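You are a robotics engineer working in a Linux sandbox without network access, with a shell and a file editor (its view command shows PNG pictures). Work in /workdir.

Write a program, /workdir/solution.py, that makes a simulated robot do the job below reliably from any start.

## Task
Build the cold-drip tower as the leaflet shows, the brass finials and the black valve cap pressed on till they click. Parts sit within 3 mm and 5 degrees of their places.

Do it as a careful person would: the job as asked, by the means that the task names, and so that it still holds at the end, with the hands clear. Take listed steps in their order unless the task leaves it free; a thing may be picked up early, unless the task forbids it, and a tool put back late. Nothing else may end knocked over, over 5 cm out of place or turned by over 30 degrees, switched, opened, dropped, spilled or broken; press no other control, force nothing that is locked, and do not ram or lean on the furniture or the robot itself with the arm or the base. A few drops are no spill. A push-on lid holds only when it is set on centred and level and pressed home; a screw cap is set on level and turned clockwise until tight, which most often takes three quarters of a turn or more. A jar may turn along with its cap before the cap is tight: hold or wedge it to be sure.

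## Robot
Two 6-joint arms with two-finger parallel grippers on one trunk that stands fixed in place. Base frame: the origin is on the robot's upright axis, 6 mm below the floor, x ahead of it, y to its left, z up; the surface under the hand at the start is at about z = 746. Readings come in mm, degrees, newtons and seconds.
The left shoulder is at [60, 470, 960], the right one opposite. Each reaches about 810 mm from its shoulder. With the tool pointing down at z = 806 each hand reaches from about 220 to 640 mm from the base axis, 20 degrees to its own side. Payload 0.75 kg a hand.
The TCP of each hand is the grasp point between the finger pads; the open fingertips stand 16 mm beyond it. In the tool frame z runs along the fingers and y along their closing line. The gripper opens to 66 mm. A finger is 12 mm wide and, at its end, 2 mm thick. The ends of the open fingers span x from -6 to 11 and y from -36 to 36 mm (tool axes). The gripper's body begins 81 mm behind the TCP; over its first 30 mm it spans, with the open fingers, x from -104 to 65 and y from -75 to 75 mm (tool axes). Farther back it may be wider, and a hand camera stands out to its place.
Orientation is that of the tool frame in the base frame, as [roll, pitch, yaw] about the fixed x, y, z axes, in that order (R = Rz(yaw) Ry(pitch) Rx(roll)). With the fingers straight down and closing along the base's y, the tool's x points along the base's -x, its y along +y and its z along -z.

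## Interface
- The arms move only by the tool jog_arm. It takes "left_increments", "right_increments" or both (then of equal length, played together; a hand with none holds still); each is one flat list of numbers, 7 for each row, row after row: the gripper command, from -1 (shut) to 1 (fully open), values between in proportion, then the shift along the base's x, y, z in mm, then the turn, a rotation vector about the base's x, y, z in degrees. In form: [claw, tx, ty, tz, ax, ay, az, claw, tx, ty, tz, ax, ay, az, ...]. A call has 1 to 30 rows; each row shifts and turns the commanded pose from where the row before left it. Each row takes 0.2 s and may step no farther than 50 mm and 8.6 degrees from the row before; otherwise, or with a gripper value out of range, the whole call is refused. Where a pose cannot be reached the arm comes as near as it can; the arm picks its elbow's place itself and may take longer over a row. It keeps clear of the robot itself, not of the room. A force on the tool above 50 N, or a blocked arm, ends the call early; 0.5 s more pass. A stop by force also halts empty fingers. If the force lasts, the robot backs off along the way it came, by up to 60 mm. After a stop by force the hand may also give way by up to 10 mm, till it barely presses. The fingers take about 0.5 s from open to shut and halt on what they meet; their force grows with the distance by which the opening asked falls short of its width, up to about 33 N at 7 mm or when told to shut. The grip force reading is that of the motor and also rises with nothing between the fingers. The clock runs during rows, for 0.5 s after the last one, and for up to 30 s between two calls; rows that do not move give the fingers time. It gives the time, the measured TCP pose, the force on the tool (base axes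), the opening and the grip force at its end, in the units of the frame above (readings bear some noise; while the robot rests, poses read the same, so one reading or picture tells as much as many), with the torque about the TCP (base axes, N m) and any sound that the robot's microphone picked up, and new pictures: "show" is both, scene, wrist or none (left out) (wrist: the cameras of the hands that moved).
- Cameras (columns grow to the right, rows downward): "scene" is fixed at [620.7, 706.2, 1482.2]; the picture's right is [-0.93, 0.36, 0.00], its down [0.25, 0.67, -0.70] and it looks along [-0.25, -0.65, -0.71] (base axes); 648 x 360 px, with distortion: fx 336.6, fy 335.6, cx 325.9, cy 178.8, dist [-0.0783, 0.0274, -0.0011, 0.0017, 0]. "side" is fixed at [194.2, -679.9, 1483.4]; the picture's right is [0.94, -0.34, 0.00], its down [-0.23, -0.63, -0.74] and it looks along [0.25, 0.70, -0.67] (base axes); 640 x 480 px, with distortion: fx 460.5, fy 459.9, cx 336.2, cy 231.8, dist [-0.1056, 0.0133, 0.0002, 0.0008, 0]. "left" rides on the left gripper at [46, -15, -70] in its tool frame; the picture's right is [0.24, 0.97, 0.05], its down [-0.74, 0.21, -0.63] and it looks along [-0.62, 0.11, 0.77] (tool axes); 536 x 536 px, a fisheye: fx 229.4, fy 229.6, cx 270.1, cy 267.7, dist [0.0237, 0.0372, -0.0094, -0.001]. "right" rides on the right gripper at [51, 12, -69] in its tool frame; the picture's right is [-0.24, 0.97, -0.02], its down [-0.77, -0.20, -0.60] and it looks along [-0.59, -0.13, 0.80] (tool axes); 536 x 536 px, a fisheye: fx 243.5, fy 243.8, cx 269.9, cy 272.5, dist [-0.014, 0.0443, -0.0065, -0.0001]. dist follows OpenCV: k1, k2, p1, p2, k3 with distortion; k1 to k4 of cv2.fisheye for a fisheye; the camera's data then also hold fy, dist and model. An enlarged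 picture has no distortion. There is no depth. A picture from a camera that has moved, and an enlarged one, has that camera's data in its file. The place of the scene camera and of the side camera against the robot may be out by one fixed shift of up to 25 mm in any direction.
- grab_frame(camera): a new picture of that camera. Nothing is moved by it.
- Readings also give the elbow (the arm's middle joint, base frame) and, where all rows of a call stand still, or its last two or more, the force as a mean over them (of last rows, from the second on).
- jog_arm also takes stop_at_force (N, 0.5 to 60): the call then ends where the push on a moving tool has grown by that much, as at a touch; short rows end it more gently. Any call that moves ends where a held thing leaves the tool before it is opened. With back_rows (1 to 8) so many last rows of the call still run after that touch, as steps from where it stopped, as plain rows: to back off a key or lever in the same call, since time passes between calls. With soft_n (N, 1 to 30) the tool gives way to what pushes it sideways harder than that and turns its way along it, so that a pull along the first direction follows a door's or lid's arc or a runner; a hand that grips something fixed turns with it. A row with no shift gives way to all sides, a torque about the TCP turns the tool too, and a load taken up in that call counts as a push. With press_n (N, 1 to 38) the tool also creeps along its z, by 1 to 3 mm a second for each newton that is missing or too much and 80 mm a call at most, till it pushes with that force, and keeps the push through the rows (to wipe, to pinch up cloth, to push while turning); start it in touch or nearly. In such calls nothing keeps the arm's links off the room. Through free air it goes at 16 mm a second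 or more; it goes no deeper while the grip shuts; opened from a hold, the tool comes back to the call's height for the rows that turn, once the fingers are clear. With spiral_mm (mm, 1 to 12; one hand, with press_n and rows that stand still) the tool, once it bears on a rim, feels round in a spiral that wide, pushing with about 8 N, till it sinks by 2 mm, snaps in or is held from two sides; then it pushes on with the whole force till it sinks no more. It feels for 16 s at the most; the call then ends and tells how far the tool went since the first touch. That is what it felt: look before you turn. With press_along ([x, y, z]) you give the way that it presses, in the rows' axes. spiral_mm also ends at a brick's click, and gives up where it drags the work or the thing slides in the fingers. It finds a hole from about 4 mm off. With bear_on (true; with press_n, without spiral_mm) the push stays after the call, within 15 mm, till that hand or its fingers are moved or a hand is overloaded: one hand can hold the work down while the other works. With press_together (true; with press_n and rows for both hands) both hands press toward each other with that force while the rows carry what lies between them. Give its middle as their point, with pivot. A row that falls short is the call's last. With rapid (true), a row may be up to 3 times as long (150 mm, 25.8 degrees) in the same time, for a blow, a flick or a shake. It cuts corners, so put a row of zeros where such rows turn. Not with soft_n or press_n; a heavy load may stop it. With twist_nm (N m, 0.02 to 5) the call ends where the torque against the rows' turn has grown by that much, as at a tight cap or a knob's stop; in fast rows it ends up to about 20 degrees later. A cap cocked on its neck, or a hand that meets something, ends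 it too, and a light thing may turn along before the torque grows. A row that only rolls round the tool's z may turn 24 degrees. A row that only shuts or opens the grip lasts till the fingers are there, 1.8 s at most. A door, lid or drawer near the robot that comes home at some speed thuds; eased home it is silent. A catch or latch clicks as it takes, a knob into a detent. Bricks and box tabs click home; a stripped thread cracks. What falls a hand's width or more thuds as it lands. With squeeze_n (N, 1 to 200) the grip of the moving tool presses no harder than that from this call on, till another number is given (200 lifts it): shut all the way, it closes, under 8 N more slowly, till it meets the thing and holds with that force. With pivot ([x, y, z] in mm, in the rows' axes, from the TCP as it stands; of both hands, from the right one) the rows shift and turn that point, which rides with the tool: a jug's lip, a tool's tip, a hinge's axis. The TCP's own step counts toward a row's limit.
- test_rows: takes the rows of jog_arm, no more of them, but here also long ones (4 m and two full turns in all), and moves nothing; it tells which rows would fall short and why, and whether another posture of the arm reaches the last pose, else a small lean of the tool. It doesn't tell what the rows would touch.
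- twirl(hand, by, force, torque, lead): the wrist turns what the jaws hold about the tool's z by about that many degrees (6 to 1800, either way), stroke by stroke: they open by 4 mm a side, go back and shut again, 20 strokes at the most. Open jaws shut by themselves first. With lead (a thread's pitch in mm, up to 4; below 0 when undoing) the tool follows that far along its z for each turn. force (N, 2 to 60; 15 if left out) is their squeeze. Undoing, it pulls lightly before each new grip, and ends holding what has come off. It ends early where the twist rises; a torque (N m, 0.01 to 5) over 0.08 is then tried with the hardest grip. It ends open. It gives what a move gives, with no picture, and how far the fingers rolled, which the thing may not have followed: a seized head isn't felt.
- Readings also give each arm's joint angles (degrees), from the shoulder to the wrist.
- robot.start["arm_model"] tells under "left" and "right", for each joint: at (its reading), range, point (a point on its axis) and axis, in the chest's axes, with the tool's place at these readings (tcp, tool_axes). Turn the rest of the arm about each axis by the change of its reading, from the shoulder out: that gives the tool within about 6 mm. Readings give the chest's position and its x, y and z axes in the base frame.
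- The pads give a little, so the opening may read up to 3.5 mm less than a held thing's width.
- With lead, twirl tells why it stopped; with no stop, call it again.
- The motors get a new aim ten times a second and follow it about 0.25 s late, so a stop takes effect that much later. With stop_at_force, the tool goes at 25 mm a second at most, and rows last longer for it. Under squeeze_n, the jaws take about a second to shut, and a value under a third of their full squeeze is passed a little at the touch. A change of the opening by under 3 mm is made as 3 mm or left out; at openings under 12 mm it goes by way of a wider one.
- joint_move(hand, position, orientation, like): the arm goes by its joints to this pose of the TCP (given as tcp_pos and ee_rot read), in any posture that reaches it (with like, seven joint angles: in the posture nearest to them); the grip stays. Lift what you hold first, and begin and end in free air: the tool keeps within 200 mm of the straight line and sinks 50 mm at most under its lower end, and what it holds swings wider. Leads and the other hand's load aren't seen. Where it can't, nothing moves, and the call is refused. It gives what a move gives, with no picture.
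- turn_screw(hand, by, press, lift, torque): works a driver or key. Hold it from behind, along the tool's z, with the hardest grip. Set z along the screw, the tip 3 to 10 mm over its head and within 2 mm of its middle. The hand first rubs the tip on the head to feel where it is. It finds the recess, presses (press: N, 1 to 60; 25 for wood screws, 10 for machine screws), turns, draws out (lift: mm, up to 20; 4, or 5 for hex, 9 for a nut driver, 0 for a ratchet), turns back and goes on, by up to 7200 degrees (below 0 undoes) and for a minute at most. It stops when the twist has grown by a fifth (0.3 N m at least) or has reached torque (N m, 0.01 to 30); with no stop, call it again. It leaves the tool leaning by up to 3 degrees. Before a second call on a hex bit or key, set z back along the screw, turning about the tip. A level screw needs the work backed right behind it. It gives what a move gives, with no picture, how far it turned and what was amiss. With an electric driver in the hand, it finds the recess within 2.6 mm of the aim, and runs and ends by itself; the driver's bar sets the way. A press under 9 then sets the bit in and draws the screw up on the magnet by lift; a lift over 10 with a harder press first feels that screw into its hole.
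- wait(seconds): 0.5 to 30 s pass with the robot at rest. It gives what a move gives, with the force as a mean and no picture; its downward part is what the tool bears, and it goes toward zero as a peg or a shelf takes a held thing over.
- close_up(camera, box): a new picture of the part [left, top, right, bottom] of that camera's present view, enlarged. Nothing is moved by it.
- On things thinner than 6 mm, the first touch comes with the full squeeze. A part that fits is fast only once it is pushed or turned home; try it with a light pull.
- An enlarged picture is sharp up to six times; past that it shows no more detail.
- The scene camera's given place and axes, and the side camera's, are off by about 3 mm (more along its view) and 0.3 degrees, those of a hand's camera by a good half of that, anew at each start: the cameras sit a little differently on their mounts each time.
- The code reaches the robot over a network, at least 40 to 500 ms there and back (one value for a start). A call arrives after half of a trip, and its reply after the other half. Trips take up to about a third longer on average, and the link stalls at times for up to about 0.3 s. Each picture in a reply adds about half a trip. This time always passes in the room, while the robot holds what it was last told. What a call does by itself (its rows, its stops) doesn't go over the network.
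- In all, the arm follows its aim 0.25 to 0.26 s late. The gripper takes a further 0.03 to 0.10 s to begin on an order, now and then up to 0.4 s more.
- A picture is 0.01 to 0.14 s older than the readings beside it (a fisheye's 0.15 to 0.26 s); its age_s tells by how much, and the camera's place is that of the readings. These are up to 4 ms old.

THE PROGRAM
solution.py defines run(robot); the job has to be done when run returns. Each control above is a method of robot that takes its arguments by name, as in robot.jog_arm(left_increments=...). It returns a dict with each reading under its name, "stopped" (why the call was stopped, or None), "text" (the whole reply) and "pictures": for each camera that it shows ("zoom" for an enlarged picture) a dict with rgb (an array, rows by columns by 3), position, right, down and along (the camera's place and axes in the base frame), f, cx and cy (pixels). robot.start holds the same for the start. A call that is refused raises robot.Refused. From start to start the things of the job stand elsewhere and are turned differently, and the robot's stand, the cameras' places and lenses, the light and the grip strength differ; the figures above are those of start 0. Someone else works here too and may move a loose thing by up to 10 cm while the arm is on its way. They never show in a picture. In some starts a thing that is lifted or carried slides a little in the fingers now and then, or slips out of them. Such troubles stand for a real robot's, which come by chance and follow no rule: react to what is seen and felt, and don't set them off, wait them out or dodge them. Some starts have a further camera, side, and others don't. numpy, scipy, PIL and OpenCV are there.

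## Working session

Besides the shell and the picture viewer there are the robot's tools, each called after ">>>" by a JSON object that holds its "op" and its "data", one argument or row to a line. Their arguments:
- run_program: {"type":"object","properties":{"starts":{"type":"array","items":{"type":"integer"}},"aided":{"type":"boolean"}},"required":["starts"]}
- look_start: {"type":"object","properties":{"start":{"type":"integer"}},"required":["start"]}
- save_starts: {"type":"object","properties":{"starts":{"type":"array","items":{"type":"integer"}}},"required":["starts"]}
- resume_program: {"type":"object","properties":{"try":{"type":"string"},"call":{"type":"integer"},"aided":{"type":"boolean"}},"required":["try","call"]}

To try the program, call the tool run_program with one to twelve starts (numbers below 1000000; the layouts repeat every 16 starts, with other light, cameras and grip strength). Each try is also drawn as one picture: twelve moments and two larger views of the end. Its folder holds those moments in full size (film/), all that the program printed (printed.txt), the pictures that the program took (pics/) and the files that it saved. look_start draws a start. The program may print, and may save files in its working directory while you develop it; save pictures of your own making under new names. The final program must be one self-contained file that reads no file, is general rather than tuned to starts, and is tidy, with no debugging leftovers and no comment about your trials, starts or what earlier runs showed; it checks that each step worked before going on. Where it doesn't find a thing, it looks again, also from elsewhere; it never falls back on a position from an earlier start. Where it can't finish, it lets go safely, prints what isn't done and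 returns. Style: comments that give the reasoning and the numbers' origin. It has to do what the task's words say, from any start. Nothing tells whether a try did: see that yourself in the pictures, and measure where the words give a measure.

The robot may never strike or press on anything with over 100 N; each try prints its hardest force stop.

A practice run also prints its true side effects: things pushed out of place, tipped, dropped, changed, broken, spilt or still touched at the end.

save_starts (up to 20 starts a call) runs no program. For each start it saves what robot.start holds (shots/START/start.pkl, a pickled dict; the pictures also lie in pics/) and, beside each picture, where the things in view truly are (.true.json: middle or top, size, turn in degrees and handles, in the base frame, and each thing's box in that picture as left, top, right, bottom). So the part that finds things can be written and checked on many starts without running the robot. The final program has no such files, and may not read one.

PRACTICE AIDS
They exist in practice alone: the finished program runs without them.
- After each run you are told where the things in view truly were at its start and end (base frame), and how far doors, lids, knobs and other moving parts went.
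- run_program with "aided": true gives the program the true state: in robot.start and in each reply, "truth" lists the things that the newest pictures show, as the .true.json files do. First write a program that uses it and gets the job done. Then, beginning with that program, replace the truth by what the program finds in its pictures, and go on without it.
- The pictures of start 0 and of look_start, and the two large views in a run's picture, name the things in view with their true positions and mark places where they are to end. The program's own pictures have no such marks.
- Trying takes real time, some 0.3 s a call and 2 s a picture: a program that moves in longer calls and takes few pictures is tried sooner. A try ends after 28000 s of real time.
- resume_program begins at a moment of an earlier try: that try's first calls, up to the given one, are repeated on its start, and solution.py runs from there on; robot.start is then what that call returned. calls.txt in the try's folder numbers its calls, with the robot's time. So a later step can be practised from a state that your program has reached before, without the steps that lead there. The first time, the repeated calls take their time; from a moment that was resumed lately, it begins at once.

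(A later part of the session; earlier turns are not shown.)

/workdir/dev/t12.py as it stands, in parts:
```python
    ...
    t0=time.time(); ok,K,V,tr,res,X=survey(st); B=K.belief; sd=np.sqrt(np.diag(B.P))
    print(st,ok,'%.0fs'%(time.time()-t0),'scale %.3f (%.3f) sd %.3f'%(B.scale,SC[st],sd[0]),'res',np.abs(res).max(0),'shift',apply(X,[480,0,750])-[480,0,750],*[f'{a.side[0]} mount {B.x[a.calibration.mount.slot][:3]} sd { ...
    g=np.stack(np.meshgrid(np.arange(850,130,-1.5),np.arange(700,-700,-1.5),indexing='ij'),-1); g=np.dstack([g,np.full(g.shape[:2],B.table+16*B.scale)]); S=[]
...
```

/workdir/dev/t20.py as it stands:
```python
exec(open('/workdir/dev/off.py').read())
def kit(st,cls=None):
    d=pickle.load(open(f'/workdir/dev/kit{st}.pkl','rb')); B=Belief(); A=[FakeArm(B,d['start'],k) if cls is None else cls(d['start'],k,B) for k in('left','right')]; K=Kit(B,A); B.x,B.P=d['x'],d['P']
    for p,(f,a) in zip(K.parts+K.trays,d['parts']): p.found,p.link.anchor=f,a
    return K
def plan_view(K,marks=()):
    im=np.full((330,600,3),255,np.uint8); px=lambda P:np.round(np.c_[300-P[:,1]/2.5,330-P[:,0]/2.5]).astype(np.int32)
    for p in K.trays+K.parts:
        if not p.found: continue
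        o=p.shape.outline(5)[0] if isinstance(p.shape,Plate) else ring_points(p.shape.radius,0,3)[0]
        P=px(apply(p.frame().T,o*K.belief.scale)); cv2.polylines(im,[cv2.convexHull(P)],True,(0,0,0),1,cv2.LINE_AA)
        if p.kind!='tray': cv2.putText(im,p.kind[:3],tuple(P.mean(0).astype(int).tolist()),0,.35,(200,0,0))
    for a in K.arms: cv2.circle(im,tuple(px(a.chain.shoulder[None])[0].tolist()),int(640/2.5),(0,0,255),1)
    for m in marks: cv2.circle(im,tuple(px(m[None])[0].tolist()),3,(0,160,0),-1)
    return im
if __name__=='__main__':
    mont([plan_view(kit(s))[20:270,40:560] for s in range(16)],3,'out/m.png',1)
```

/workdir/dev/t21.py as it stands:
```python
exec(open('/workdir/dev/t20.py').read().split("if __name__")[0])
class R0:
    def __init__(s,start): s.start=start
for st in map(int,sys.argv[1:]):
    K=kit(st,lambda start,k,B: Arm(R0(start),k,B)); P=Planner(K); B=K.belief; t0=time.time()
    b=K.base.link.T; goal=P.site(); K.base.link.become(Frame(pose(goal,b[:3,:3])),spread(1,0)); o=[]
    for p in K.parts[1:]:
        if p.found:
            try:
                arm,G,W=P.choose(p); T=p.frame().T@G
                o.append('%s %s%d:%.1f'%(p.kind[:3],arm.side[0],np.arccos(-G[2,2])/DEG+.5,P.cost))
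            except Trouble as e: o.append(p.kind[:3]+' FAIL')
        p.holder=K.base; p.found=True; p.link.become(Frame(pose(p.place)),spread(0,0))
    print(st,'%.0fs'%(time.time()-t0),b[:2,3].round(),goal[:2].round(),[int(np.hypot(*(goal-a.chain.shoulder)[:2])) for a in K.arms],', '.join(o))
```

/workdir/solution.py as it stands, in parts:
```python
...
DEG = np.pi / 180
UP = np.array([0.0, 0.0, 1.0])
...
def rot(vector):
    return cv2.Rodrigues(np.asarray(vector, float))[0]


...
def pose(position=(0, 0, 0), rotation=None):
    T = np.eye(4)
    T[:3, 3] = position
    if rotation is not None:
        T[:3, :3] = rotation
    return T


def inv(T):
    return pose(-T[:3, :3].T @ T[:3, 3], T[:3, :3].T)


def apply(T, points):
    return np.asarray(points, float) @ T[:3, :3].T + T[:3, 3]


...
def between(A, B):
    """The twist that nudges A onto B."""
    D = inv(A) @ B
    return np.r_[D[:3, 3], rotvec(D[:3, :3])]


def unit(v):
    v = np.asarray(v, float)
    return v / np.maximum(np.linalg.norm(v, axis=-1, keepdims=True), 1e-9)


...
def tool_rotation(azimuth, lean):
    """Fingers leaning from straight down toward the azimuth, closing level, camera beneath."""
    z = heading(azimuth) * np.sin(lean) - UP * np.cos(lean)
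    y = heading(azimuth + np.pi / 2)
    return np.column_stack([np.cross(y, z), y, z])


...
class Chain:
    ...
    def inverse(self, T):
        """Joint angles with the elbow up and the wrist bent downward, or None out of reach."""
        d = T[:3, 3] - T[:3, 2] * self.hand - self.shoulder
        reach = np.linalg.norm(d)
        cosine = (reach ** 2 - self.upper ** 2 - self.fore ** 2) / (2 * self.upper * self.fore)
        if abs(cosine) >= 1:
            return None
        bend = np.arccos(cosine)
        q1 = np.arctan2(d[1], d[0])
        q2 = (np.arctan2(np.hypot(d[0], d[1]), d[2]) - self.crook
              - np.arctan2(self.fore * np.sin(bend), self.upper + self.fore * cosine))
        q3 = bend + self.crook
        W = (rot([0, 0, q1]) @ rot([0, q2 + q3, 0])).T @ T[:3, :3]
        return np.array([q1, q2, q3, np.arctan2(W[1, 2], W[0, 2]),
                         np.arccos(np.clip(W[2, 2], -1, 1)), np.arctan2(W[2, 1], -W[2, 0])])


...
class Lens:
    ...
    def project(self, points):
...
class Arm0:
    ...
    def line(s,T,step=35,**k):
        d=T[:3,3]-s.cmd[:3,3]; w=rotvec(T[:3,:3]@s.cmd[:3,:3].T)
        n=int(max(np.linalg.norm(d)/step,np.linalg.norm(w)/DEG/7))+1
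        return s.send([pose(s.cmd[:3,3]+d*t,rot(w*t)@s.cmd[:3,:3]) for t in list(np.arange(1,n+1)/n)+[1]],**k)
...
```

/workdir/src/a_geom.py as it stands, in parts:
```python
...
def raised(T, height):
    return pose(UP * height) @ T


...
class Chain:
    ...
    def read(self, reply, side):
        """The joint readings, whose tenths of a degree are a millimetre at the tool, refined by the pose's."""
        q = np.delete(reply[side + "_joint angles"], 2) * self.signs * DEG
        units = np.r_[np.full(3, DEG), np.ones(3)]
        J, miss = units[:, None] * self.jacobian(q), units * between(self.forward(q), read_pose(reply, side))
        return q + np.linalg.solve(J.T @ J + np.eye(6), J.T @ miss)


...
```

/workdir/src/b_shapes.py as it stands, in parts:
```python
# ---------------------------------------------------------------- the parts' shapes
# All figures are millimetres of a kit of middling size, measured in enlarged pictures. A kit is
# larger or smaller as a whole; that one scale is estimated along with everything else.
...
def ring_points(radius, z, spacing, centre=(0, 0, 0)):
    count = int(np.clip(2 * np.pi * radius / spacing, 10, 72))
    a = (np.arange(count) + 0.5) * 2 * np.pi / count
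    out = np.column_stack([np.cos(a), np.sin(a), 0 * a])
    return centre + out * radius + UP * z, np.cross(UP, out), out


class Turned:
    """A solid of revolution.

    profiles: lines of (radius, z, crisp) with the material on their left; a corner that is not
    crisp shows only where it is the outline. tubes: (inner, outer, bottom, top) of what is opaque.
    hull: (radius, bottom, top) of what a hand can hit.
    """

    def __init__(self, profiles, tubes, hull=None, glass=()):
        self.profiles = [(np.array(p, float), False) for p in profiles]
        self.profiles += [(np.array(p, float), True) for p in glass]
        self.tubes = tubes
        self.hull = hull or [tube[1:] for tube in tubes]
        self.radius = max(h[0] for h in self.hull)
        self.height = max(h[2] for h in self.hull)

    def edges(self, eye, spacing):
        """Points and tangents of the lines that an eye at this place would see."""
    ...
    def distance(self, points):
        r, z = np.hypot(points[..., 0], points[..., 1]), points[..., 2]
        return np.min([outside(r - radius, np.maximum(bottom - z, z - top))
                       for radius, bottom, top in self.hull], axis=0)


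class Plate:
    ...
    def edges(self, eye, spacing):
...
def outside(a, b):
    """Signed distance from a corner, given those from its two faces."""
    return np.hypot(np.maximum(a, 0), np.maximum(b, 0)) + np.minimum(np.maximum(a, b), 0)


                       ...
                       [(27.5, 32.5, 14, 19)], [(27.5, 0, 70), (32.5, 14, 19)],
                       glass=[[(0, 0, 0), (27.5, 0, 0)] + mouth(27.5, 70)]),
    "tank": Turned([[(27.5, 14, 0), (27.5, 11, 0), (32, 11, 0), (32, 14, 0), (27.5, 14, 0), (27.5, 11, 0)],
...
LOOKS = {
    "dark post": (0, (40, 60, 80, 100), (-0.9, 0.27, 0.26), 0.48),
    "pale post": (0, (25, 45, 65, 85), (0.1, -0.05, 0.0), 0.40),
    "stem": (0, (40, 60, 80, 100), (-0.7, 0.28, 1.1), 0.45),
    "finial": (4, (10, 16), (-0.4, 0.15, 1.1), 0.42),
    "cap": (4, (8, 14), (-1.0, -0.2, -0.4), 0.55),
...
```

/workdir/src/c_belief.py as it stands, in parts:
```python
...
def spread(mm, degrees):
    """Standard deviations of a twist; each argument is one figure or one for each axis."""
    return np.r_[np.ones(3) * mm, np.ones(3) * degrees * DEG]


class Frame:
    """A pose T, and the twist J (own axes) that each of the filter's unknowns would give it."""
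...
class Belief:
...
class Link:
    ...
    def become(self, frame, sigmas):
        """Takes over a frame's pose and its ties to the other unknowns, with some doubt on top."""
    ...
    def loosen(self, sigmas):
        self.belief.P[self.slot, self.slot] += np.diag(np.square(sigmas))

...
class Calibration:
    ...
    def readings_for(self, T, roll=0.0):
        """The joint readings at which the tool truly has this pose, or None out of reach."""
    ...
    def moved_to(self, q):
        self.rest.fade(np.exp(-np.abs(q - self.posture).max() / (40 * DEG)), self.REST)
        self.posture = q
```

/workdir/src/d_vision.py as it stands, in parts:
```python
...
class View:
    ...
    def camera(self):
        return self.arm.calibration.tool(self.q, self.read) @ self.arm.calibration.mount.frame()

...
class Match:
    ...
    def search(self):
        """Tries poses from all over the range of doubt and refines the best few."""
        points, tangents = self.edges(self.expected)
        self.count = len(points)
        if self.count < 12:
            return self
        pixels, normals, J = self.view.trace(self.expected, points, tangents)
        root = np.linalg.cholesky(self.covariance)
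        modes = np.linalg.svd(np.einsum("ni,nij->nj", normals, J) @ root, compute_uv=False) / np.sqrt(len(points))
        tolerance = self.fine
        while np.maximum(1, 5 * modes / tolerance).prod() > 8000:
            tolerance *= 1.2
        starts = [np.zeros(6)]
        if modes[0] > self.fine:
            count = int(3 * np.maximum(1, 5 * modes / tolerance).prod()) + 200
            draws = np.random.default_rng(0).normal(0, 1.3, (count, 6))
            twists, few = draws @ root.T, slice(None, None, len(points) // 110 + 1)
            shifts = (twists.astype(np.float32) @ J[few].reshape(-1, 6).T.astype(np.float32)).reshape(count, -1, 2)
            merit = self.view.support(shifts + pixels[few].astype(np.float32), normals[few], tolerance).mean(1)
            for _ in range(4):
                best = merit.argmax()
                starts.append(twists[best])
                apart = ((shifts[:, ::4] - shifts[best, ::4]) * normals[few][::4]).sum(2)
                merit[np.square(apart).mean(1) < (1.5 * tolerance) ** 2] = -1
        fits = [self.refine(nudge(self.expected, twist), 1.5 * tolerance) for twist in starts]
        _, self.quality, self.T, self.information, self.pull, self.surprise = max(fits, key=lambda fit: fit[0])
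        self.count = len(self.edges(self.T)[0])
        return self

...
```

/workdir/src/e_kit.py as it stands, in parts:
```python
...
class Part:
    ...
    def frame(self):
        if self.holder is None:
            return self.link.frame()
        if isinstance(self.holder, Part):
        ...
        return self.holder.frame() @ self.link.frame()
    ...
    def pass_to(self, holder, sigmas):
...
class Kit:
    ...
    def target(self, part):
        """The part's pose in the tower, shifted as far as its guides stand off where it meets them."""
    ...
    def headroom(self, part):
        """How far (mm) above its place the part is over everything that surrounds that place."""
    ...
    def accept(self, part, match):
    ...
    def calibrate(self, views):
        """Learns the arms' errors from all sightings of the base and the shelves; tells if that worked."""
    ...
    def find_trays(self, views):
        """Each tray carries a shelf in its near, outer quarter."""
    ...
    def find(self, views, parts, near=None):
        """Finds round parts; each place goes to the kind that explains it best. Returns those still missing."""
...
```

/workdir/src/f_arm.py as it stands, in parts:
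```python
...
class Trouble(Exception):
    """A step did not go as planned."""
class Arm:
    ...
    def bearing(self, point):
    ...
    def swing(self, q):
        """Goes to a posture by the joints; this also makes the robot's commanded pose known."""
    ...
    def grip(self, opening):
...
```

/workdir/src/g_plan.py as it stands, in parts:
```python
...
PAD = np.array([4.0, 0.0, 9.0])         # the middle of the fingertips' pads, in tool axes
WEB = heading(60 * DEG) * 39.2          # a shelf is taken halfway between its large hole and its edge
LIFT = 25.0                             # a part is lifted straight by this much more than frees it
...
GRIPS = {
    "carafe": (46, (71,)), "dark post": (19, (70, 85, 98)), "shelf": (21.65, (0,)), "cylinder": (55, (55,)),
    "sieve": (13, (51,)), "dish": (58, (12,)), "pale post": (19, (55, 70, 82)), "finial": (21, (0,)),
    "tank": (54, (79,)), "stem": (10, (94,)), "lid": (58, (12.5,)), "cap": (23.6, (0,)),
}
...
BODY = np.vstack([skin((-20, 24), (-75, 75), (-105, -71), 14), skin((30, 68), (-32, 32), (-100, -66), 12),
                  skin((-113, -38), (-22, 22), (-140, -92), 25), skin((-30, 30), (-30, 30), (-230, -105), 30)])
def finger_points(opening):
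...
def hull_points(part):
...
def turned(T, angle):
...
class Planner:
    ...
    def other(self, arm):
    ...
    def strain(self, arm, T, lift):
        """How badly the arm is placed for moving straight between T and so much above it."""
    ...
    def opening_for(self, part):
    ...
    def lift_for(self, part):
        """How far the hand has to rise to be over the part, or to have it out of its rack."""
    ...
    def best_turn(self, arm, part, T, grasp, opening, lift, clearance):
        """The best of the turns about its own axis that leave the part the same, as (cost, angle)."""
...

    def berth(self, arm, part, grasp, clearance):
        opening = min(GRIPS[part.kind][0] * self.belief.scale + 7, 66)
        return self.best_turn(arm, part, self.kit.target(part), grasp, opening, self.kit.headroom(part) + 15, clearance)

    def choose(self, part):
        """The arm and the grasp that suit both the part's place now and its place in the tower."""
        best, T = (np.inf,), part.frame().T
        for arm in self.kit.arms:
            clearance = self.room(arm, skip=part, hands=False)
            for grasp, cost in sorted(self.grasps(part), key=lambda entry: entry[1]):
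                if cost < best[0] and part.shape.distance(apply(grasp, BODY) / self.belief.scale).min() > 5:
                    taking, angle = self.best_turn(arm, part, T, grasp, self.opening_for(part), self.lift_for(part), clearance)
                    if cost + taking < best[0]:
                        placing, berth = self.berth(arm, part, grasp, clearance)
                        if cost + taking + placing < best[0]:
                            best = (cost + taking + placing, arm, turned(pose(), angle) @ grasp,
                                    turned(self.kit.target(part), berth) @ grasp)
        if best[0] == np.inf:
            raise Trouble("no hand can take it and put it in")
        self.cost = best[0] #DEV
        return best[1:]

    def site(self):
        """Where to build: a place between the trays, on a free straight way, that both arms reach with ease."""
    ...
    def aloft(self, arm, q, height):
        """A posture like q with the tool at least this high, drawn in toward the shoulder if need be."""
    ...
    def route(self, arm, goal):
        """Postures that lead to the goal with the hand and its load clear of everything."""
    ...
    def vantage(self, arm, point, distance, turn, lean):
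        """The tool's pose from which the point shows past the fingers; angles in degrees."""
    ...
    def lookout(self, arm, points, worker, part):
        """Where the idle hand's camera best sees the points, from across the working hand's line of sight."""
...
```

```bash
cd /workdir && python3 - <<'EOF'
p='/workdir/src/b_shapes.py'; s=open(p).read()
s=s.replace('''    hull: (radius, bottom, top) of what a hand can hit.
''','''    hull: (radius, bottom, top) of what a hand can hit, but for a bore that fingers may enter.
''')
s=s.replace('''hull=None, glass=()):''','''hull=None, glass=(), bore=-np.inf):''')
s=s.replace('''        self.tubes = tubes
''','''        self.tubes, self.bore = tubes, bore
''')
s=s.replace('''np.min([outside(r - radius, np.maximum''','''np.min([outside(np.maximum(r - radius, self.bore - r), np.maximum''')
s=s.replace('''+ mouth(27.5, 70)]),''','''+ mouth(27.5, 70)], bore=25),''')
open(p,'w').write(s)
p='/workdir/src/g_plan.py'; s=open(p).read()
i=s.index("    def berth("); j=s.index("    def choose(")
s=s[:i]+'''    def berth(self, arm, part, grasp, clearance):
        """The cost of putting the part in with this grasp, and its pose on letting go, from its target."""
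        opening, options = min(GRIPS[part.kind][0] * self.belief.scale + 7, 66), []
        for drop in range(0, 19, 3) if part.kind == "sieve" else (0,):      # the fingers barely fit the cylinder
            cost, angle = self.best_turn(arm, part, raised(self.kit.target(part), drop), grasp, opening,
                                         self.kit.headroom(part) + 15, clearance)
            options.append((cost + drop / 2, pose(UP * drop, rot(UP * angle))))
        return min(options, key=lambda option: option[0])

'''+s[j:]
s=s.replace("turned(self.kit.target(part), berth) @ grasp)","self.kit.target(part) @ berth @ grasp)")
open(p,'w').write(s)
EOF
cat > src/h_job.py <<'EOF'
# ---------------------------------------------------------------- the job

# Poses of the left hand (x, y, z, azimuth toward the middle, lean); the right hand's are mirrored.
PARK = (300, 480, 1100, 0, 10)
SURVEY = [(420, 570, 1080, 60, 25), (510, 400, 1090, 0, 0), (460, 200, 1090, 20, 3), (330, 110, 1070, 0, 25),
          (340, 370, 1070, 15, 25)]
PRESSED = ("finial", "cap")


class Job:
    def __init__(self, robot):
        self.belief = Belief()
        self.arms = [Arm(robot, side, self.belief) for side in ("left", "right")]
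        self.kit = Kit(self.belief, self.arms)
        self.planner = Planner(self.kit)

    # ------------------------------------------------------------ getting about and looking

    def station(self, arm, x, y, z, azimuth, lean):
        return pose([x, y * arm.outward, z], tool_rotation(-azimuth * arm.outward * DEG, lean * DEG))

    def travel(self, arm, T, roll=0.0):
        goal = arm.calibration.readings_for(T, roll)
        if goal is None:
            raise Trouble("out of reach")
        for q in self.planner.route(arm, goal):
            arm.swing(q)

    def hover(self, arm, T, height):
        """Goes to so much above T, in the posture from which the tool can come straight down to it."""
        roll = 0.0
        for level in np.linspace(0, height, 5):
            q = arm.calibration.readings_for(raised(T, level), roll)
            roll = roll if q is None else q[3]
        self.travel(arm, raised(T, height), roll)

    def park(self, arm):
        self.travel(arm, self.station(arm, *PARK))

    def look(self, arm, parts, points=None):
        """Takes a picture and learns from it; returns the parts that it shows where they may be."""
        view, seen = arm.view(points), []
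        shown = [] #DEV
        for part in parts:
            match = self.kit.match(view, part)
            shown.append((part, match, part.frame().T)) #DEV
            if match.quality > 0.33 and match.share > 0.12:
                self.kit.accept(part, match)
                seen.append(part)
        REC.look(self, view, shown, seen) #DEV
        return seen

    def around(self, part, margin, top=np.inf):
        """Points that enclose the part, up to some height on it."""
        points = hull_points(part)
        points = np.vstack([points, points * [1, 1, 0] + UP * part.shape.height * self.belief.scale])
        points[:, 2] = np.minimum(points[:, 2], top)
        points = apply(part.frame().T, points)
        return np.vstack([points + margin * axis for axis in np.vstack([np.eye(3), -np.eye(3)])])

    def circle(self, arm, point, distance=300):
        """Pictures of a place from above and from two sides."""
        views = []
        for turn, lean in ((50, 30), (0, 3), (-50, 30)):
            for share in (1, 0.7, 0.4, 0):
                T = self.planner.vantage(arm, point, distance, turn * share, lean + (30 - lean) * (1 - share))
                if self.planner.strain(arm, T, 0) < np.inf and self.planner.room(arm)(apply(T, finger_points(66))) > 25:
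                    self.travel(arm, T)
                    views.append(arm.view())
                    break
        return views

    def survey(self):
        kit, views = self.kit, []
        for arm in self.arms:
            arm.swing(self.planner.aloft(arm, arm.q, 1080))
            arm.swing(arm.chain.inverse(self.station(arm, *PARK)))
        for arm in self.arms:
            for station in SURVEY:
                arm.swing(arm.chain.inverse(self.station(arm, *station)))
                views.append(arm.view())
        if not kit.calibrate(views):
            raise Trouble("the base and the shelves are not to be seen")
        kit.find_trays([(view, view.camera().T) for view in views])
        for arm, tray in zip(self.arms, kit.trays):
            for view in self.circle(arm, tray.frame().T[:3, 3] + 30 * UP):
                arm.calibration.moved_to(view.q)
                for part in [kit.base] + kit.of("shelf") + [tray]:
                    match = kit.match(view, part)
                    if match.quality > 0.42 and match.share > 0.4:
                        kit.accept(part, match)
                views.append(view)
            self.park(arm)
        missing = kit.find(views, [part for part in kit.parts if part.kind in LOOKS])
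        print("missing", [p.kind for p in missing], "scale %.3f" % self.belief.scale) #DEV

    def draw_base(self):
        """Slides the base within easy reach of both arms, by the fingertips in its recess."""
        kit, base = self.kit, self.kit.base
        floor = apply(base.frame().T, UP * 20 * self.belief.scale)
        shift = self.planner.site() - base.frame().T[:3, 3]
        if np.linalg.norm(shift) < 25:
            return
        options = []
        for arm, lean in product(self.arms, range(15, 51, 5)):
            R = tool_rotation(arm.bearing(floor + shift / 2), lean * DEG)
            T = pose(floor + 12 * unit(shift) - R @ [9, 0, 16], R)
            room = min(self.planner.room(arm, hands=False)(apply(T, BODY) + t * shift) for t in np.linspace(0, 1, 5))
            cost = sum(self.planner.strain(arm, pose(t * shift) @ T, 40) for t in (0, 1)) + max(20 - room, 0) ** 2 / 20
            options.append((cost + lean / 100, arm, T))
        _, arm, T = min(options, key=lambda option: option[0])
        arm.grip(20)
        self.hover(arm, T, 50)
        arm.line(raised(T, 8))
        arm.line(raised(T, -2), 3, push=(0, 6))
        arm.line(pose(shift + 8 * unit(shift)) @ raised(T, -2), push=(6, 6))
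        arm.line(arm.frame().T, push=(6, 0))
        shift = (arm.frame().T - T)[:3, 3] * [1, 1, 0]
        arm.line(raised(arm.frame().T, 60))
        arm.grip(66)
        base.link.become(Frame(pose(shift)) @ base.frame(), spread((10, 10, 0.3), (0.1, 0.1, 10)))
        for arm in (arm, self.planner.other(arm)):
            self.travel(arm, self.planner.vantage(arm, base.frame().T[:3, 3], 270, 0, 25))
            if not self.look(arm, [base], self.around(base, 15)):
                raise Trouble("base lost")
            self.park(arm)

    # ------------------------------------------------------------ one part

    def pick(self, arm, part, grasp):
        planner, scale = self.planner, self.belief.scale
        lift, width = planner.lift_for(part), GRIPS[part.kind][0] * scale
        self.hover(arm, part.frame().T @ grasp, lift)
        arm.grip(66)
        part.link.loosen(spread((2, 2, 0.3), (1, 1, 2 * (part.kind == "shelf"))))
        if not self.look(arm, [part], self.around(part, 12)):
            raise Trouble("it is not where it was")
        if planner.opening_for(part) < 63:
            arm.grip(planner.opening_for(part))
        arm.line(raised(part.frame().T @ grasp, lift - LIFT + 12))
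        self.look(arm, [part], self.around(part, 6))
        arm.line(raised(part.frame().T @ grasp, 6))
        arm.line(part.frame().T @ grasp, 3)
        print("  at grasp", between(part.frame().T @ grasp, arm.frame().T) / spread(1, 1)) #DEV
        arm.grip(0)
        print("  opening %.1f of %.1f" % (arm.opening, width)) #DEV
        if not -5 < arm.opening - width < 3:
            raise Trouble("the fingers did not get it")
        self.take_over(arm, part)
        arm.line(raised(arm.frame().T, LIFT + 15), 4)

    def take_over(self, arm, part):
        """The shut fingers have centred the part between them."""
        part.pass_to(arm, spread(0, 0))
        arm.held = part
        T = part.link.T
        middle = apply(inv(T), PAD) * UP + WEB * self.belief.scale * (part.kind == "shelf")
        part.link.become(Frame(pose([0, -apply(T, middle)[1], 0])) @ part.link.frame(),
                         spread(1.5, (2, 2, 2 * (part.kind == "shelf"))))

    def place(self, arm, helper, part):
        kit, planner = self.kit, self.planner
        cost, berth = planner.berth(arm, part, inv(part.link.T), planner.room(arm, hands=False))
        entry, guides = part.entry * self.belief.scale, kit.guides(part)
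        if cost == np.inf: print("  no berth") #DEV

        def tool(height):
            return raised(kit.target(part) @ berth, height) @ inv(part.link.T)

        def miss():
            return (part.frame().T - kit.target(part) @ berth)[:3, 3]

        def sight(margin):
            for eye in (arm, helper):
                mouth = apply(kit.target(part), ring_points(part.shape.radius + 20, entry - 20, 20)[0])
                self.look(eye, guides + [part], np.vstack([self.around(part, margin), mouth]))
            print("  miss", miss() - UP * entry, "tilt", part.frame().T[:2, 2] / DEG) #DEV

        self.look(arm, [part], self.around(part, 8))
        self.hover(arm, tool(0), kit.headroom(part) + 30)
        part.link.loosen(spread(0.5, (0.5, 0.5, 0.5 * (part.kind == "shelf"))))
        kit.base.link.loosen(spread((1, 1, 0), (0, 0, 0.5)))
        sight(8)
        arm.line(tool(entry + 12), 4)
        arm.line(tool(entry + 8), 2)
        sight(4)
        for _ in range(4):
            arm.line(tool(entry + 3), 2)
            print("  near", miss() - UP * entry) #DEV
            if np.hypot(*miss()[:2]) < 0.7:
                break
            arm.line(tool(entry + 12), 4)
        for height in np.linspace(entry + 3, 0, int(entry / 12) + 2)[1:-1]:
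            arm.line(tool(height), 2, push=(0, 0))
            print("  down", miss(), arm.force) #DEV
        arm.line(tool(0), 2, push=(0, 0 if berth[2, 3] else 2))
        print("  in", miss(), arm.force) #DEV
        if part.kind in PRESSED:
            for push in (10, 20, 30):
                arm.line(tool(0), 2, push=(push - 10, push))
                print("  press", miss(), arm.force, [l for l in arm.text.split("\n") if "sound" in l or "click" in l]) #DEV
            arm.line(tool(0), 2, push=(30, 0))
        part.link.loosen(spread(1, (1, 1, 0.5 * (part.kind == "shelf"))))
        self.look(helper, guides + [part], self.around(part, 15))
        print("  seated", miss()) #DEV
        arm.grip(GRIPS[part.kind][0] * self.belief.scale + 7)
        arm.held, part.holder = None, kit.base
        part.link.become(Frame(pose(part.place)), spread((1.5, 1.5, 3), (1, 1, 0.3 * (part.kind == "shelf"))))
        arm.line(raised(arm.frame().T, planner.lift_for(part) + 10), 5)
        arm.grip(66)
        kit.base.link.loosen(spread((1, 1, 0), (0, 0, 0.5)))
        for eye in (helper, arm):
            self.look(eye, guides + [part], self.around(part, 25))
        print("  left at", between(pose(part.place), part.link.T) / spread(1, 1)) #DEV

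    def fit(self, part):
        arm, grasp, worker = self.planner.choose(part)
        helper = self.planner.other(arm)
        print(part.kind, arm.side, "lean %.0f" % (np.arccos(-grasp[2, 2]) / DEG), "cost %.1f" % self.planner.cost) #DEV
        mouth = apply(self.kit.target(part), ring_points(min(part.shape.radius, 66), part.entry + 5, 20)[0])
        T = self.planner.lookout(helper, mouth, worker, part)
        if self.planner.room(helper)(apply(T, np.vstack([BODY, finger_points(66)]))) < 30:
            self.park(arm)
        self.travel(helper, T)
        self.pick(arm, part, grasp)
        self.place(arm, helper, part)

    def build(self):
        if not self.kit.base.found: #DEV
            self.survey()
            self.draw_base()
        for part in self.kit.parts[1:]:
            if part.holder is not self.kit.base:
                REC.mark(self, part) #DEV
                if not part.found: continue #DEV
                self.fit(part)
        for arm in self.arms:
            self.park(arm)


def run(robot):
    job = Job(robot)
    job = REC.resume(job) #DEV
    job.build()
EOF
cat > dev/rec.py <<'EOF'

# ---- dev recorder
import pickle as _pickle, time as _time, traceback as _tb, os as _os
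np.set_printoptions(precision=1,suppress=True,linewidth=200)
_ARM=('aim','claw','ways','bias','doubt','mount')
class _Rec:
    def __init__(s,robot):
        s._r=robot; s.start=robot.start; s.Refused=robot.Refused; s.log=[('start',{},s._strip(robot.start),0)]; s.real=0; s.n=0; s.state=None
        if RESUME:
            s.state=_pickle.loads(RESUME); s.now=robot.start; s.start=s.state['start']; s.n=s.state['n']
            for p in s.start['pictures'].values(): p['rgb']=np.zeros((536,536,3),np.uint8)
    def _strip(s,r):
        r=dict(r); r['pictures']={k:{a:(b if a!='rgb' else 0) for a,b in p.items()} for k,p in r.get('pictures',{}).items()}
        return r
    def note(s,tag,data): s.log.append(('note',tag,data,0))
    def look(s,job,view,shown,seen):
        im=np.clip(view.colour[:,:,::-1],0,255).astype(np.uint8); t=[]
        for part,m,T0 in shown:
            if m.count>=12:
                P,_=m.edges(m.T); s.note('match',(part.kind,m.T,P,m.quality,m.share,part.holder is view.arm))
                for p in view.lens.project(apply(m.T,P)): cv2.circle(im,tuple((p*16).astype(int).tolist()),14,(0,255,0) if part in seen else (0,0,255),-1,cv2.LINE_AA,4)
            t.append('%s q%d s%d u%d d%.1f'%(part.kind[:4],100*m.quality,100*m.share,getattr(m,'surprise',0),np.linalg.norm((m.T-m.expected)[:3,3]))+('' if part in seen else '!'))
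        cv2.imwrite('v%04d.jpg'%s.n,im,[cv2.IMWRITE_JPEG_QUALITY,85]); print('   #%d'%s.n,view.arm.side[0],', '.join(t),file=s.f)
    def mark(s,job,part):
        K=job.kit; ps=K.parts+K.trays; i=K.parts.index(part); print('== step',i,'call',s.n)
        _pickle.dump(dict(n=s.n,start=s._strip(s.start),x=job.belief.x,P=job.belief.P,parts=[(p.found,p.link.anchor,p.holder is K.base) for p in ps],arms=[{k:getattr(a,k) for k in _ARM} for a in job.arms]),open('state%d.pkl'%i,'wb'))
        if i>=STOP: raise SystemExit
    def resume(s,job):
        d=s.state
        if d:
            K=job.kit
            for a,v in zip(job.arms,d['arms']):
                a.__dict__.update(v)
                a.note(s._r.wait(seconds=0.5)); s.n+=1
            job.belief.x,job.belief.P=d['x'],d['P']
            for p,(f,a,h) in zip(K.parts+K.trays,d['parts']): p.found,p.link.anchor,p.holder=f,a,K.base if h else None
        return job
    def __getattr__(s,n):
        f=getattr(s._r,n)
        def g(**k):
            s.n+=1; t=_time.time(); r=f(**k); t=_time.time()-t; s.real+=t
            s.log.append((n,k,s._strip(r),t)); return r
        return g
_run=run; _print=print
def print(*a,file=None):
    _print(*a,file=REC.f,flush=True)
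    if file is None and not str(a[0]).startswith(('  ','==')) and 'lean' not in str(a): _print(*a)
def run(robot):
    global REC
    REC=R=_Rec(robot); t=_time.time(); R.f=open('trace.txt','w')
    try: _run(R)
    except SystemExit: pass
    except Exception: print(_tb.format_exc()[-500:])
    finally:
        _pickle.dump(R.log,open('log.pkl','wb')); print('real %.0f s, in calls %.0f s, cpu %.0f, calls %d'%(_time.time()-t,R.real,_time.process_time(),R.n)); R.f.close()
EOF
cat > dev/build.py <<'EOF'
# build.py [stop [run step]]  |  build.py final
import sys,glob,pickle,base64,zlib
s=''.join(open(f).read() for f in sorted(glob.glob('/workdir/src/*.py'))); a=sys.argv[1:]
if a==['final']: s=''.join(l for l in s.splitlines(True) if not l.rstrip().endswith('#DEV'))
else:
    s+='\nSTOP=%d\nRESUME=None\n'%int(a[0] if a else 99)
    if len(a)>1:
        b=open(f'/workdir/runs/{a[1]}/state{a[2]}.pkl','rb').read(); print('resume at call',pickle.loads(b)['n'])
        s+='import base64,zlib\nRESUME=zlib.decompress(base64.b64decode(%r))\n'%base64.b64encode(zlib.compress(b))
    s+=open('/workdir/dev/rec.py').read()
compile(s,'s','exec'); open('/workdir/solution.py','w').write(s)
EOF
python3 dev/t21.py 4 12 | cut -c1-250; python3 dev/build.py; df -h /workdir | tail -1
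```

```text
4 6s [576. -41.] [436.  -1.] [603, 600] car r30:0.7, dar l35:1.3, dar l25:1.7, dar l30:1.5, she l30:0.6, cyl r25:0.6, sie l35:7.5, dis r25:0.5, pal l35:0.9, pal l30:0.6, pal l30:0.6, she r45:0.6, fin l40:2.9, fin l30:2.5, fin l30:2.6, tan r35:1.0, st
12 8s [523. -77.] [413. -57.] [634, 543] car r30:0.7, dar l40:1.9, dar l25:1.0, dar l25:1.0, she l45:0.3, cyl r20:0.6, sie l35:9.4, dis r10:0.4, pal l50:1.6, pal l25:0.6, pal l35:0.8, she r40:0.6, fin l50:6.1, fin l25:2.3, fin l45:2.6, tan r25:0.8, s
/dev/vda        252G  2.1G   80G   3% /
```

>>> {"op": "run_program", "data": {
  "starts": [4,10,3],
  "aided": true
}}

```text
start 4: the program ran to its end; ended at 113 s after 48 calls; force stops 0; side effects: none; picture: runs/012_start4/film.png
truly, at the start (base frame, mm): drip tower base middle [591.0, -47.0, 755.0], turned -106.0 degrees; dark post middle [681.0, 353.0, 817.0], turned 53.0 degrees; pale post middle [600.0, 359.0, 819.0], turned -22.0 degrees; dark post middle [678.0, 296.0, 817.0], turned -66.0 degrees; pale post middle [592.0, 310.0, 819.0], turned -46.0 degrees; dark post middle [675.0, 239.0, 817.0], turned 58.0 degrees; pale post middle [606.0, 255.0, 819.0], turned 66.0 degrees; tower shelf middle [457.0, 292.0, 776.0], turned -154.0 degrees; tower shelf middle [399.0, -352.0, 776.0], turned 22.0 degrees; drip carafe middle [589.0, -205.0, 799.0], turned 143.0 degrees; grounds cylinder middle [469.0, -210.0, 795.0], turned 94.0 degrees; drip sieve middle [671.0, 132.0, 788.0], turned -81.0 degrees; shower dish middle [373.0, -173.0, 768.0], turned -165.0 degrees; water tank middle [591.0, -313.0, 803.0], turned 45.0 degrees; valve stem middle [600.0, 197.0, 805.0], turned -133.0 degrees; tank lid middle [598.0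, -413.0, 767.0], turned 115.0 degrees
truly, at the end (base frame, mm): drip tower base middle [571.0, -47.0, 755.0], turned -106.0 degrees; dark post middle [681.0, 353.0, 817.0], turned 53.0 degrees; pale post middle [600.0, 359.0, 819.0], turned -22.0 degrees; dark post middle [678.0, 296.0, 817.0], turned -66.0 degrees; pale post middle [592.0, 310.0, 819.0], turned -46.0 degrees; dark post middle [675.0, 239.0, 817.0], turned 58.0 degrees; pale post middle [606.0, 255.0, 819.0], turned 66.0 degrees; tower shelf middle [457.0, 292.0, 776.0], turned -154.0 degrees; tower shelf middle [399.0, -352.0, 776.0], turned 22.0 degrees; drip carafe middle [589.0, -205.0, 799.0], turned 143.0 degrees; grounds cylinder middle [469.0, -210.0, 795.0], turned 94.0 degrees; drip sieve middle [671.0, 132.0, 788.0], turned -81.0 degrees; shower dish middle [373.0, -173.0, 768.0], turned -165.0 degrees; water tank middle [591.0, -313.0, 803.0], turned 45.0 degrees; valve stem middle [600.0, 197.0, 805.0], turned -133.0 degrees; tank lid middle [598.0, -413.0, 767.0], turned 115.0 degrees
missing [] scale 1.032
Traceback (most recent call last):
  File "solution.py", line 1728, in run
    try: _run(R)
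         ~~~~^^^
  File "solution.py", line 1674, in run
    job.build()
    ~~~~~~~~~^^
  File "solution.py", line 1661, in build
    self.draw_base()
    ~~~~~~~~~~~~~~^^
  File "solution.py", line 1555, in draw_base
    raise Trouble("base lost")
<run_path>.Trouble: base lost

real 148 s, in calls 83 s, cpu 51, calls 48

start 10: the program ran to its end; ended at 567 s after 354 calls; force stops 0; side effects: tower column on the floor; tower shower was dropped, not set down; picture: runs/012_start10/film.png
truly, at the start (base frame, mm): drip tower base middle [515.0, -5.0, 748.0], turned -77.0 degrees; dark post middle [678.0, 383.0, 812.0], turned -59.0 degrees; pale post middle [603.0, 412.0, 815.0], turned 88.0 degrees; dark post middle [675.0, 324.0, 812.0], turned -14.0 degrees; pale post middle [615.0, 299.0, 815.0], turned 153.0 degrees; dark post middle [672.0, 265.0, 812.0], turned 20.0 degrees; pale post middle [586.0, 255.0, 815.0], turned 112.0 degrees; tower shelf middle [488.0, 327.0, 771.0], turned -49.0 degrees; tower shelf middle [448.0, -348.0, 771.0], turned -82.0 degrees; drip carafe middle [615.0, -293.0, 794.0], turned -108.0 degrees; grounds cylinder middle [489.0, -161.0, 790.0], turned -119.0 degrees; drip sieve middle [666.0, 174.0, 783.0], turned 112.0 degrees; shower dish middle [568.0, -398.0, 762.0], turned 30.0 degrees; water tank middle [597.0, -154.0, 798.0], turned 60.0 degrees; valve stem middle [594.0, 221.0, 801.0], turned -130.0 degrees; tank lid middle [391.0, -175.0, 761.0], turned -171.0 degrees
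truly, at the end (base frame, mm): drip tower base middle [489.0, 10.0, 748.0], turned -80.0 degrees; dark post middle [448.0, -60.0, 817.0], turned -117.0 degrees; pale post middle [603.0, 412.0, 815.0], turned 88.0 degrees; dark post middle [498.0, 137.0, 767.0], turned -139.0 degrees; pale post middle [583.0, 25.0, 941.0], turned 139.0 degrees; dark post middle [547.0, 18.0, 818.0], turned 2.0 degrees; pale post middle [586.0, 255.0, 815.0], turned 112.0 degrees; tower shelf middle [514.0, 86.0, 774.0], turned -50.0 degrees; tower shelf middle [448.0, -348.0, 771.0], turned -82.0 degrees; drip carafe middle [472.0, 5.0, 798.0], turned -77.0 degrees; grounds cylinder middle [154.0, -283.0, 33.0], turned 120.0 degrees; drip sieve middle [413.0, -30.0, 765.0], turned -98.0 degrees; shower dish middle [474.0, 9.0, 853.0], turned 44.0 degrees; water tank middle [597.0, -154.0, 798.0], turned 60.0 degrees; valve stem middle [594.0, 221.0, 801.0], turned -130.0 degrees; tank lid middle [391.0, -175.0, 761.0], turned -171.0 degrees
missing [] scale 1.073
d
    reply = self.robot.jog_arm(**{self.side + "_increments": np.ravel(rows[first:first + 30]).tolist()})
  File "solution.py", line 1718, in g
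    s.n+=1; t=_time.time(); r=f(**k); t=_time.time()-t; s.real+=t
                              ~^^^^^
           ~~~~~~~~~~~~^^
Refused: row 1 steps farther than a row can; nothing moved

real 769 s, in calls 676 s, cpu 81, calls 354

start 3: the program ran to its end; ended at 371 s after 202 calls; force stops 0; side effects: the hand isn't clear of tower shelf; picture: runs/012_start3/film.png
truly, at the start (base frame, mm): drip tower base middle [365.0, -56.0, 752.0], turned -100.0 degrees; dark post middle [621.0, 298.0, 813.0], turned 172.0 degrees; pale post middle [562.0, 332.0, 816.0], turned -86.0 degrees; dark post middle [608.0, 244.0, 813.0], turned -153.0 degrees; pale post middle [537.0, 279.0, 816.0], turned 42.0 degrees; dark post middle [595.0, 190.0, 813.0], turned 137.0 degrees; pale post middle [526.0, 224.0, 816.0], turned 73.0 degrees; tower shelf middle [439.0, 265.0, 774.0], turned -152.0 degrees; tower shelf middle [253.0, -342.0, 774.0], turned -99.0 degrees; drip carafe middle [423.0, -349.0, 796.0], turned 52.0 degrees; grounds cylinder middle [328.0, -205.0, 792.0], turned 45.0 degrees; drip sieve middle [531.0, 101.0, 785.0], turned 128.0 degrees; shower dish middle [255.0, -203.0, 766.0], turned 176.0 degrees; water tank middle [462.0, -239.0, 799.0], turned 80.0 degrees; valve stem middle [515.0, 163.0, 802.0], turned -41.0 degrees; tank lid middle [437.0, -443.0, 765.0], turned 85.0 degrees
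truly, at the end (base frame, mm): drip tower base middle [362.0, -45.0, 752.0], turned -99.0 degrees; dark post middle [411.0, -53.0, 818.0], turned 133.0 degrees; pale post middle [562.0, 332.0, 816.0], turned -86.0 degrees; dark post middle [322.0, 20.0, 818.0], turned 170.0 degrees; pale post middle [537.0, 279.0, 816.0], turned 42.0 degrees; dark post middle [303.0, -94.0, 818.0], turned 106.0 degrees; pale post middle [526.0, 224.0, 816.0], turned 73.0 degrees; tower shelf middle [440.0, 264.0, 774.0], turned -154.0 degrees; tower shelf middle [253.0, -342.0, 774.0], turned -99.0 degrees; drip carafe middle [346.0, -43.0, 800.0], turned 90.0 degrees; grounds cylinder middle [328.0, -205.0, 792.0], turned 45.0 degrees; drip sieve middle [531.0, 101.0, 785.0], turned 128.0 degrees; shower dish middle [255.0, -203.0, 766.0], turned 176.0 degrees; water tank middle [462.0, -239.0, 799.0], turned 80.0 degrees; valve stem middle [515.0, 163.0, 802.0], turned -41.0 degrees; tank lid middle [437.0, -443.0, 765.0], turned 85.0 degrees
missing ['finial'] scale 1.014
n fit
    self.pick(arm, part, grasp)
    ~~~~~~~~~^^^^^^^^^^^^^^^^^^
  File "solution.py", line 1580, in pick
    arm.line(raised(arm.frame().T, LIFT + 15), 4)
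    ~~~~~~~~^^^^^^^^^^^^^^^^^^^^^^^^^^^^^^^^^^^^^
  File "solution.py", line 1158, in line
    self.send(aims[1:])
    ~~~~~~~~~^^^^^^^^^^
  File "solution.py", line 1131, in send
    raise Trouble(reply["stopped"])
<run_path>.Trouble: stopped in row 8 (left hand): the held thing left the tool; the commanded pose is now the measured one

real 439 s, in calls 372 s, cpu 55, calls 202
```

```bash
cd /workdir && ls runs/012_start3 | head -20 | tr '\n' ' '; cat runs/012_start3/trace.txt | head -90
```

```text
calls.txt film film.png log.pkl pics printed.txt solution.py state1.pkl state2.pkl state3.pkl state4.pkl state5.pkl trace.txt v0048.jpg v0051.jpg v0056.jpg v0059.jpg v0064.jpg v0068.jpg v0069.jpg missing ['finial'] scale 1.014
   #48 l base q75 s93 u6 d21.9
   #51 r base q79 s100 u5 d1.4
== step 1 call 52
carafe right lean 20 cost 0.8
   #56 r cara q53 s100 u0 d1.7
   #59 r cara q50 s100 u2 d0.3
  at grasp [-0.3  1.1 -0.8 -0.3 -0.1 -0. ]
  opening 45.9 of 46.6
   #64 r cara q46 s88 u0 d0.1
   #68 r base q68 s80 u1 d0.9, cara q44 s88 u1 d0.6
   #69 l base q71 s100 u1 d0.3, cara q27 s70 u0 d0.1!
  miss [-0.8  1.4 26.8] tilt [-0.  -0.5]
   #72 r base q69 s80 u1 d0.2, cara q45 s88 u0 d0.1
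   #73 l base q66 s90 u0 d0.1, cara q22 s73 u0 d0.1!
  miss [-0.4 -0.3  6.6] tilt [0.1 0.1]
  near [0.4 0.2 3.4]
  in [1.2 0.4 0.5] [ 0.6 -0.4  1.8]
   #76 l base q68 s77 u1 d0.0, cara q41 s52 u4 d1.3
  seated [ 0.4  0.2 -0.6]
   #80 l base q70 s93 u0 d0.1, cara q39 s79 u1 d1.9
   #81 r base q72 s80 u0 d0.2, cara q54 s87 u14 d1.6
  left at [ 0.3 -0.1 -0.1  0.1  0.1  0. ]
== step 2 call 81
dark post left lean 25 cost 1.0
   #88 l dark q68 s100 u0 d1.4
   #91 l dark q68 s100 u1 d0.4
  at grasp [ 0.8 -0.8  0.1 -0.  -0.2  0.1]
  opening 17.7 of 19.2
   #96 l dark q71 s80 u0 d0.9
   #100 l base q70 s32 u0 d0.6, dark q77 s80 u3 d1.0
   #101 r base q61 s41 u1 d1.5, dark q9 s76 u0 d0.4!
  miss [-1.  -2.  30.6] tilt [-0.   0.6]
   #104 l base q67 s27 u1 d0.2, dark q74 s80 u1 d0.2
   #105 r base q64 s38 u0 d0.4, dark q11 s78 u3 d0.4!
  miss [0.3 1.9 5.8] tilt [-0.3 -0.2]
  near [ 0.2 -1.2  3.6]
  near [ 1.9 -1.5  6. ]
  near [-1.1 -0.6  2.5]
  near [-1.5 -1.4  4.2]
  down [ 0.2 -0.1  7.7] [-0.2  0.5  1.6]
  in [ 0.  -0.2 -2.6] [ 0.5 -0.4  1.1]
   #116 r base q63 s25 u2 d0.3, dark q73 s51 u17 d3.8
  seated [ 2.5  2.  -2.6]
   #120 r base q62 s28 u0 d0.2, dark q71 s82 u13 d5.4
   #121 l base q68 s19 u0 d0.4, dark q16 s91 u10 d2.2!
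  left at [ 2.9  3.2 -2.5 -1.4  1.3  0. ]
== step 3 call 121
dark post left lean 20 cost 1.0
   #125 l dark q76 s100 u0 d2.0
   #128 l dark q75 s100 u2 d0.7
  at grasp [ 0.5 -0.4  0.7  0.   0.1  0. ]
  opening 17.7 of 19.2
   #133 l dark q82 s80 u0 d0.9
   #137 l base q61 s70 u1 d1.1, dark q67 s80 u2 d0.7
   #138 r base q62 s49 u0 d0.2, dark q19 s76 u1 d0.1!
  miss [-0.6 -2.2 28.9] tilt [0.4 0.2]
   #141 l base q56 s59 u6 d0.7, dark q65 s80 u0 d0.1
   #142 r base q62 s45 u0 d0.1, dark q15 s76 u1 d0.1!
  miss [0.1 1.  7.3] tilt [-0.2  0.1]
  near [ 1.9 -1.2  4.9]
  near [-0.4  2.5  1. ]
  near [ 0.3 -1.2  3.2]
  near [0.2 0.3 1.7]
  down [ 0.5 -0.8  9.7] [ 1.2 -1.4  2.3]
  in [-0.1  0.  -0.4] [ 0.8 -2.8  1.6]
   #152 r base q57 s29 u0 d0.1, dark q66 s54 u15 d3.5
  seated [ 2.   2.6 -0.5]
   #156 r base q66 s35 u0 d0.1, dark q74 s83 u8 d4.1
   #157 l base q59 s52 u1 d0.8, dark q14 s100 u8 d0.4!
  left at [ 1.8  3.1 -1.7 -1.3  0.7  0. ]
== step 4 call 157
dark post left lean 25 cost 1.1
   #161 l dark q73 s100 u0 d2.2
   #164 l dark q71 s100 u2 d0.4
  at grasp [ 2.3  0.   1.7 -0.4  0.2  0.1]
  opening 17.7 of 19.2
   #169 l dark q70 s78 u0 d0.8
   #173 l base q57 s38 u0 d0.5, dark q66 s78 u0 d0.1
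   #174 r base q53 s82 u0 d0.5, dark q23 s79 u10 d0.9!
  miss [ 0.9 -0.3 29. ] tilt [-0.4 -0.3]
   #177 l base q59 s36 u1 d0.3, dark q35 s77 u5 d0.1
   #178 r base q54 s77 u0 d0.2, dark q15 s78 u1 d0.4!
  miss [-0.3 -0.3  6.5] tilt [-0.1 -0.1]
  near [-0.  -1.   3.5]
  near [0.3 0.6 2. ]
  down [ 0.2 -1.   9.7] [-1.1 -0.1  1.2]
  in [-0.3 -1.  -1.8] [ 0.3 -1.8  1.6]
   #184 r base q52 s69 u0 d0.1, dark q76 s63 u7 d2.7
  seated [ 1.   1.3 -1.7]
```

```bash
cd /workdir && cat dev/mont.py; cd runs/012_start3; python3 ../../dev/mont.py /workdir/out/m.png 3 1 v0064.jpg v0072.jpg v0096.jpg v0104.jpg v0105.jpg v0120.jpg; tail -22 trace.txt | head -12
```

```text
import sys, cv2, numpy as np
def mont(files, cols, out, scale=1.0, label=True):
    ims=[cv2.imread(f) if isinstance(f,str) else f for f in files]
    h=max(i.shape[0] for i in ims); w=max(i.shape[1] for i in ims)
    rows=(len(ims)+cols-1)//cols
    M=np.zeros((rows*h,cols*w,3),np.uint8)
    for k,i in enumerate(ims):
        r,c=divmod(k,cols); M[r*h:r*h+i.shape[0],c*w:c*w+i.shape[1]]=i
        if label and isinstance(files[k],str): cv2.putText(M,files[k][-28:],(c*w+3,r*h+14),0,0.45,(0,255,0),1)
    if scale!=1: M=cv2.resize(M,None,fx=scale,fy=scale,interpolation=cv2.INTER_AREA if scale<1 else cv2.INTER_CUBIC)
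    cv2.imwrite(out,M)
if __name__=='__main__':
    mont(sys.argv[4:],int(sys.argv[2]),sys.argv[1],float(sys.argv[3]))
   #189 l base q70 s25 u0 d0.3, dark q14 s91 u2 d0.3!
  left at [ 2.3  3.  -2.9 -0.8  0.7  0. ]
== step 5 call 189
shelf left lean 20 cost 0.7
   #194 l shel q74 s97 u2 d1.8
   #197 l shel q72 s92 u2 d0.3
  at grasp [-0.7 -0.2  0.7  0.3  0.   0.1]
  opening 21.4 of 21.9
n fit
    self.pick(arm, part, grasp)
    ~~~~~~~~~^^^^^^^^^^^^^^^^^^
  File "solution.py", line 1580, in pick
```

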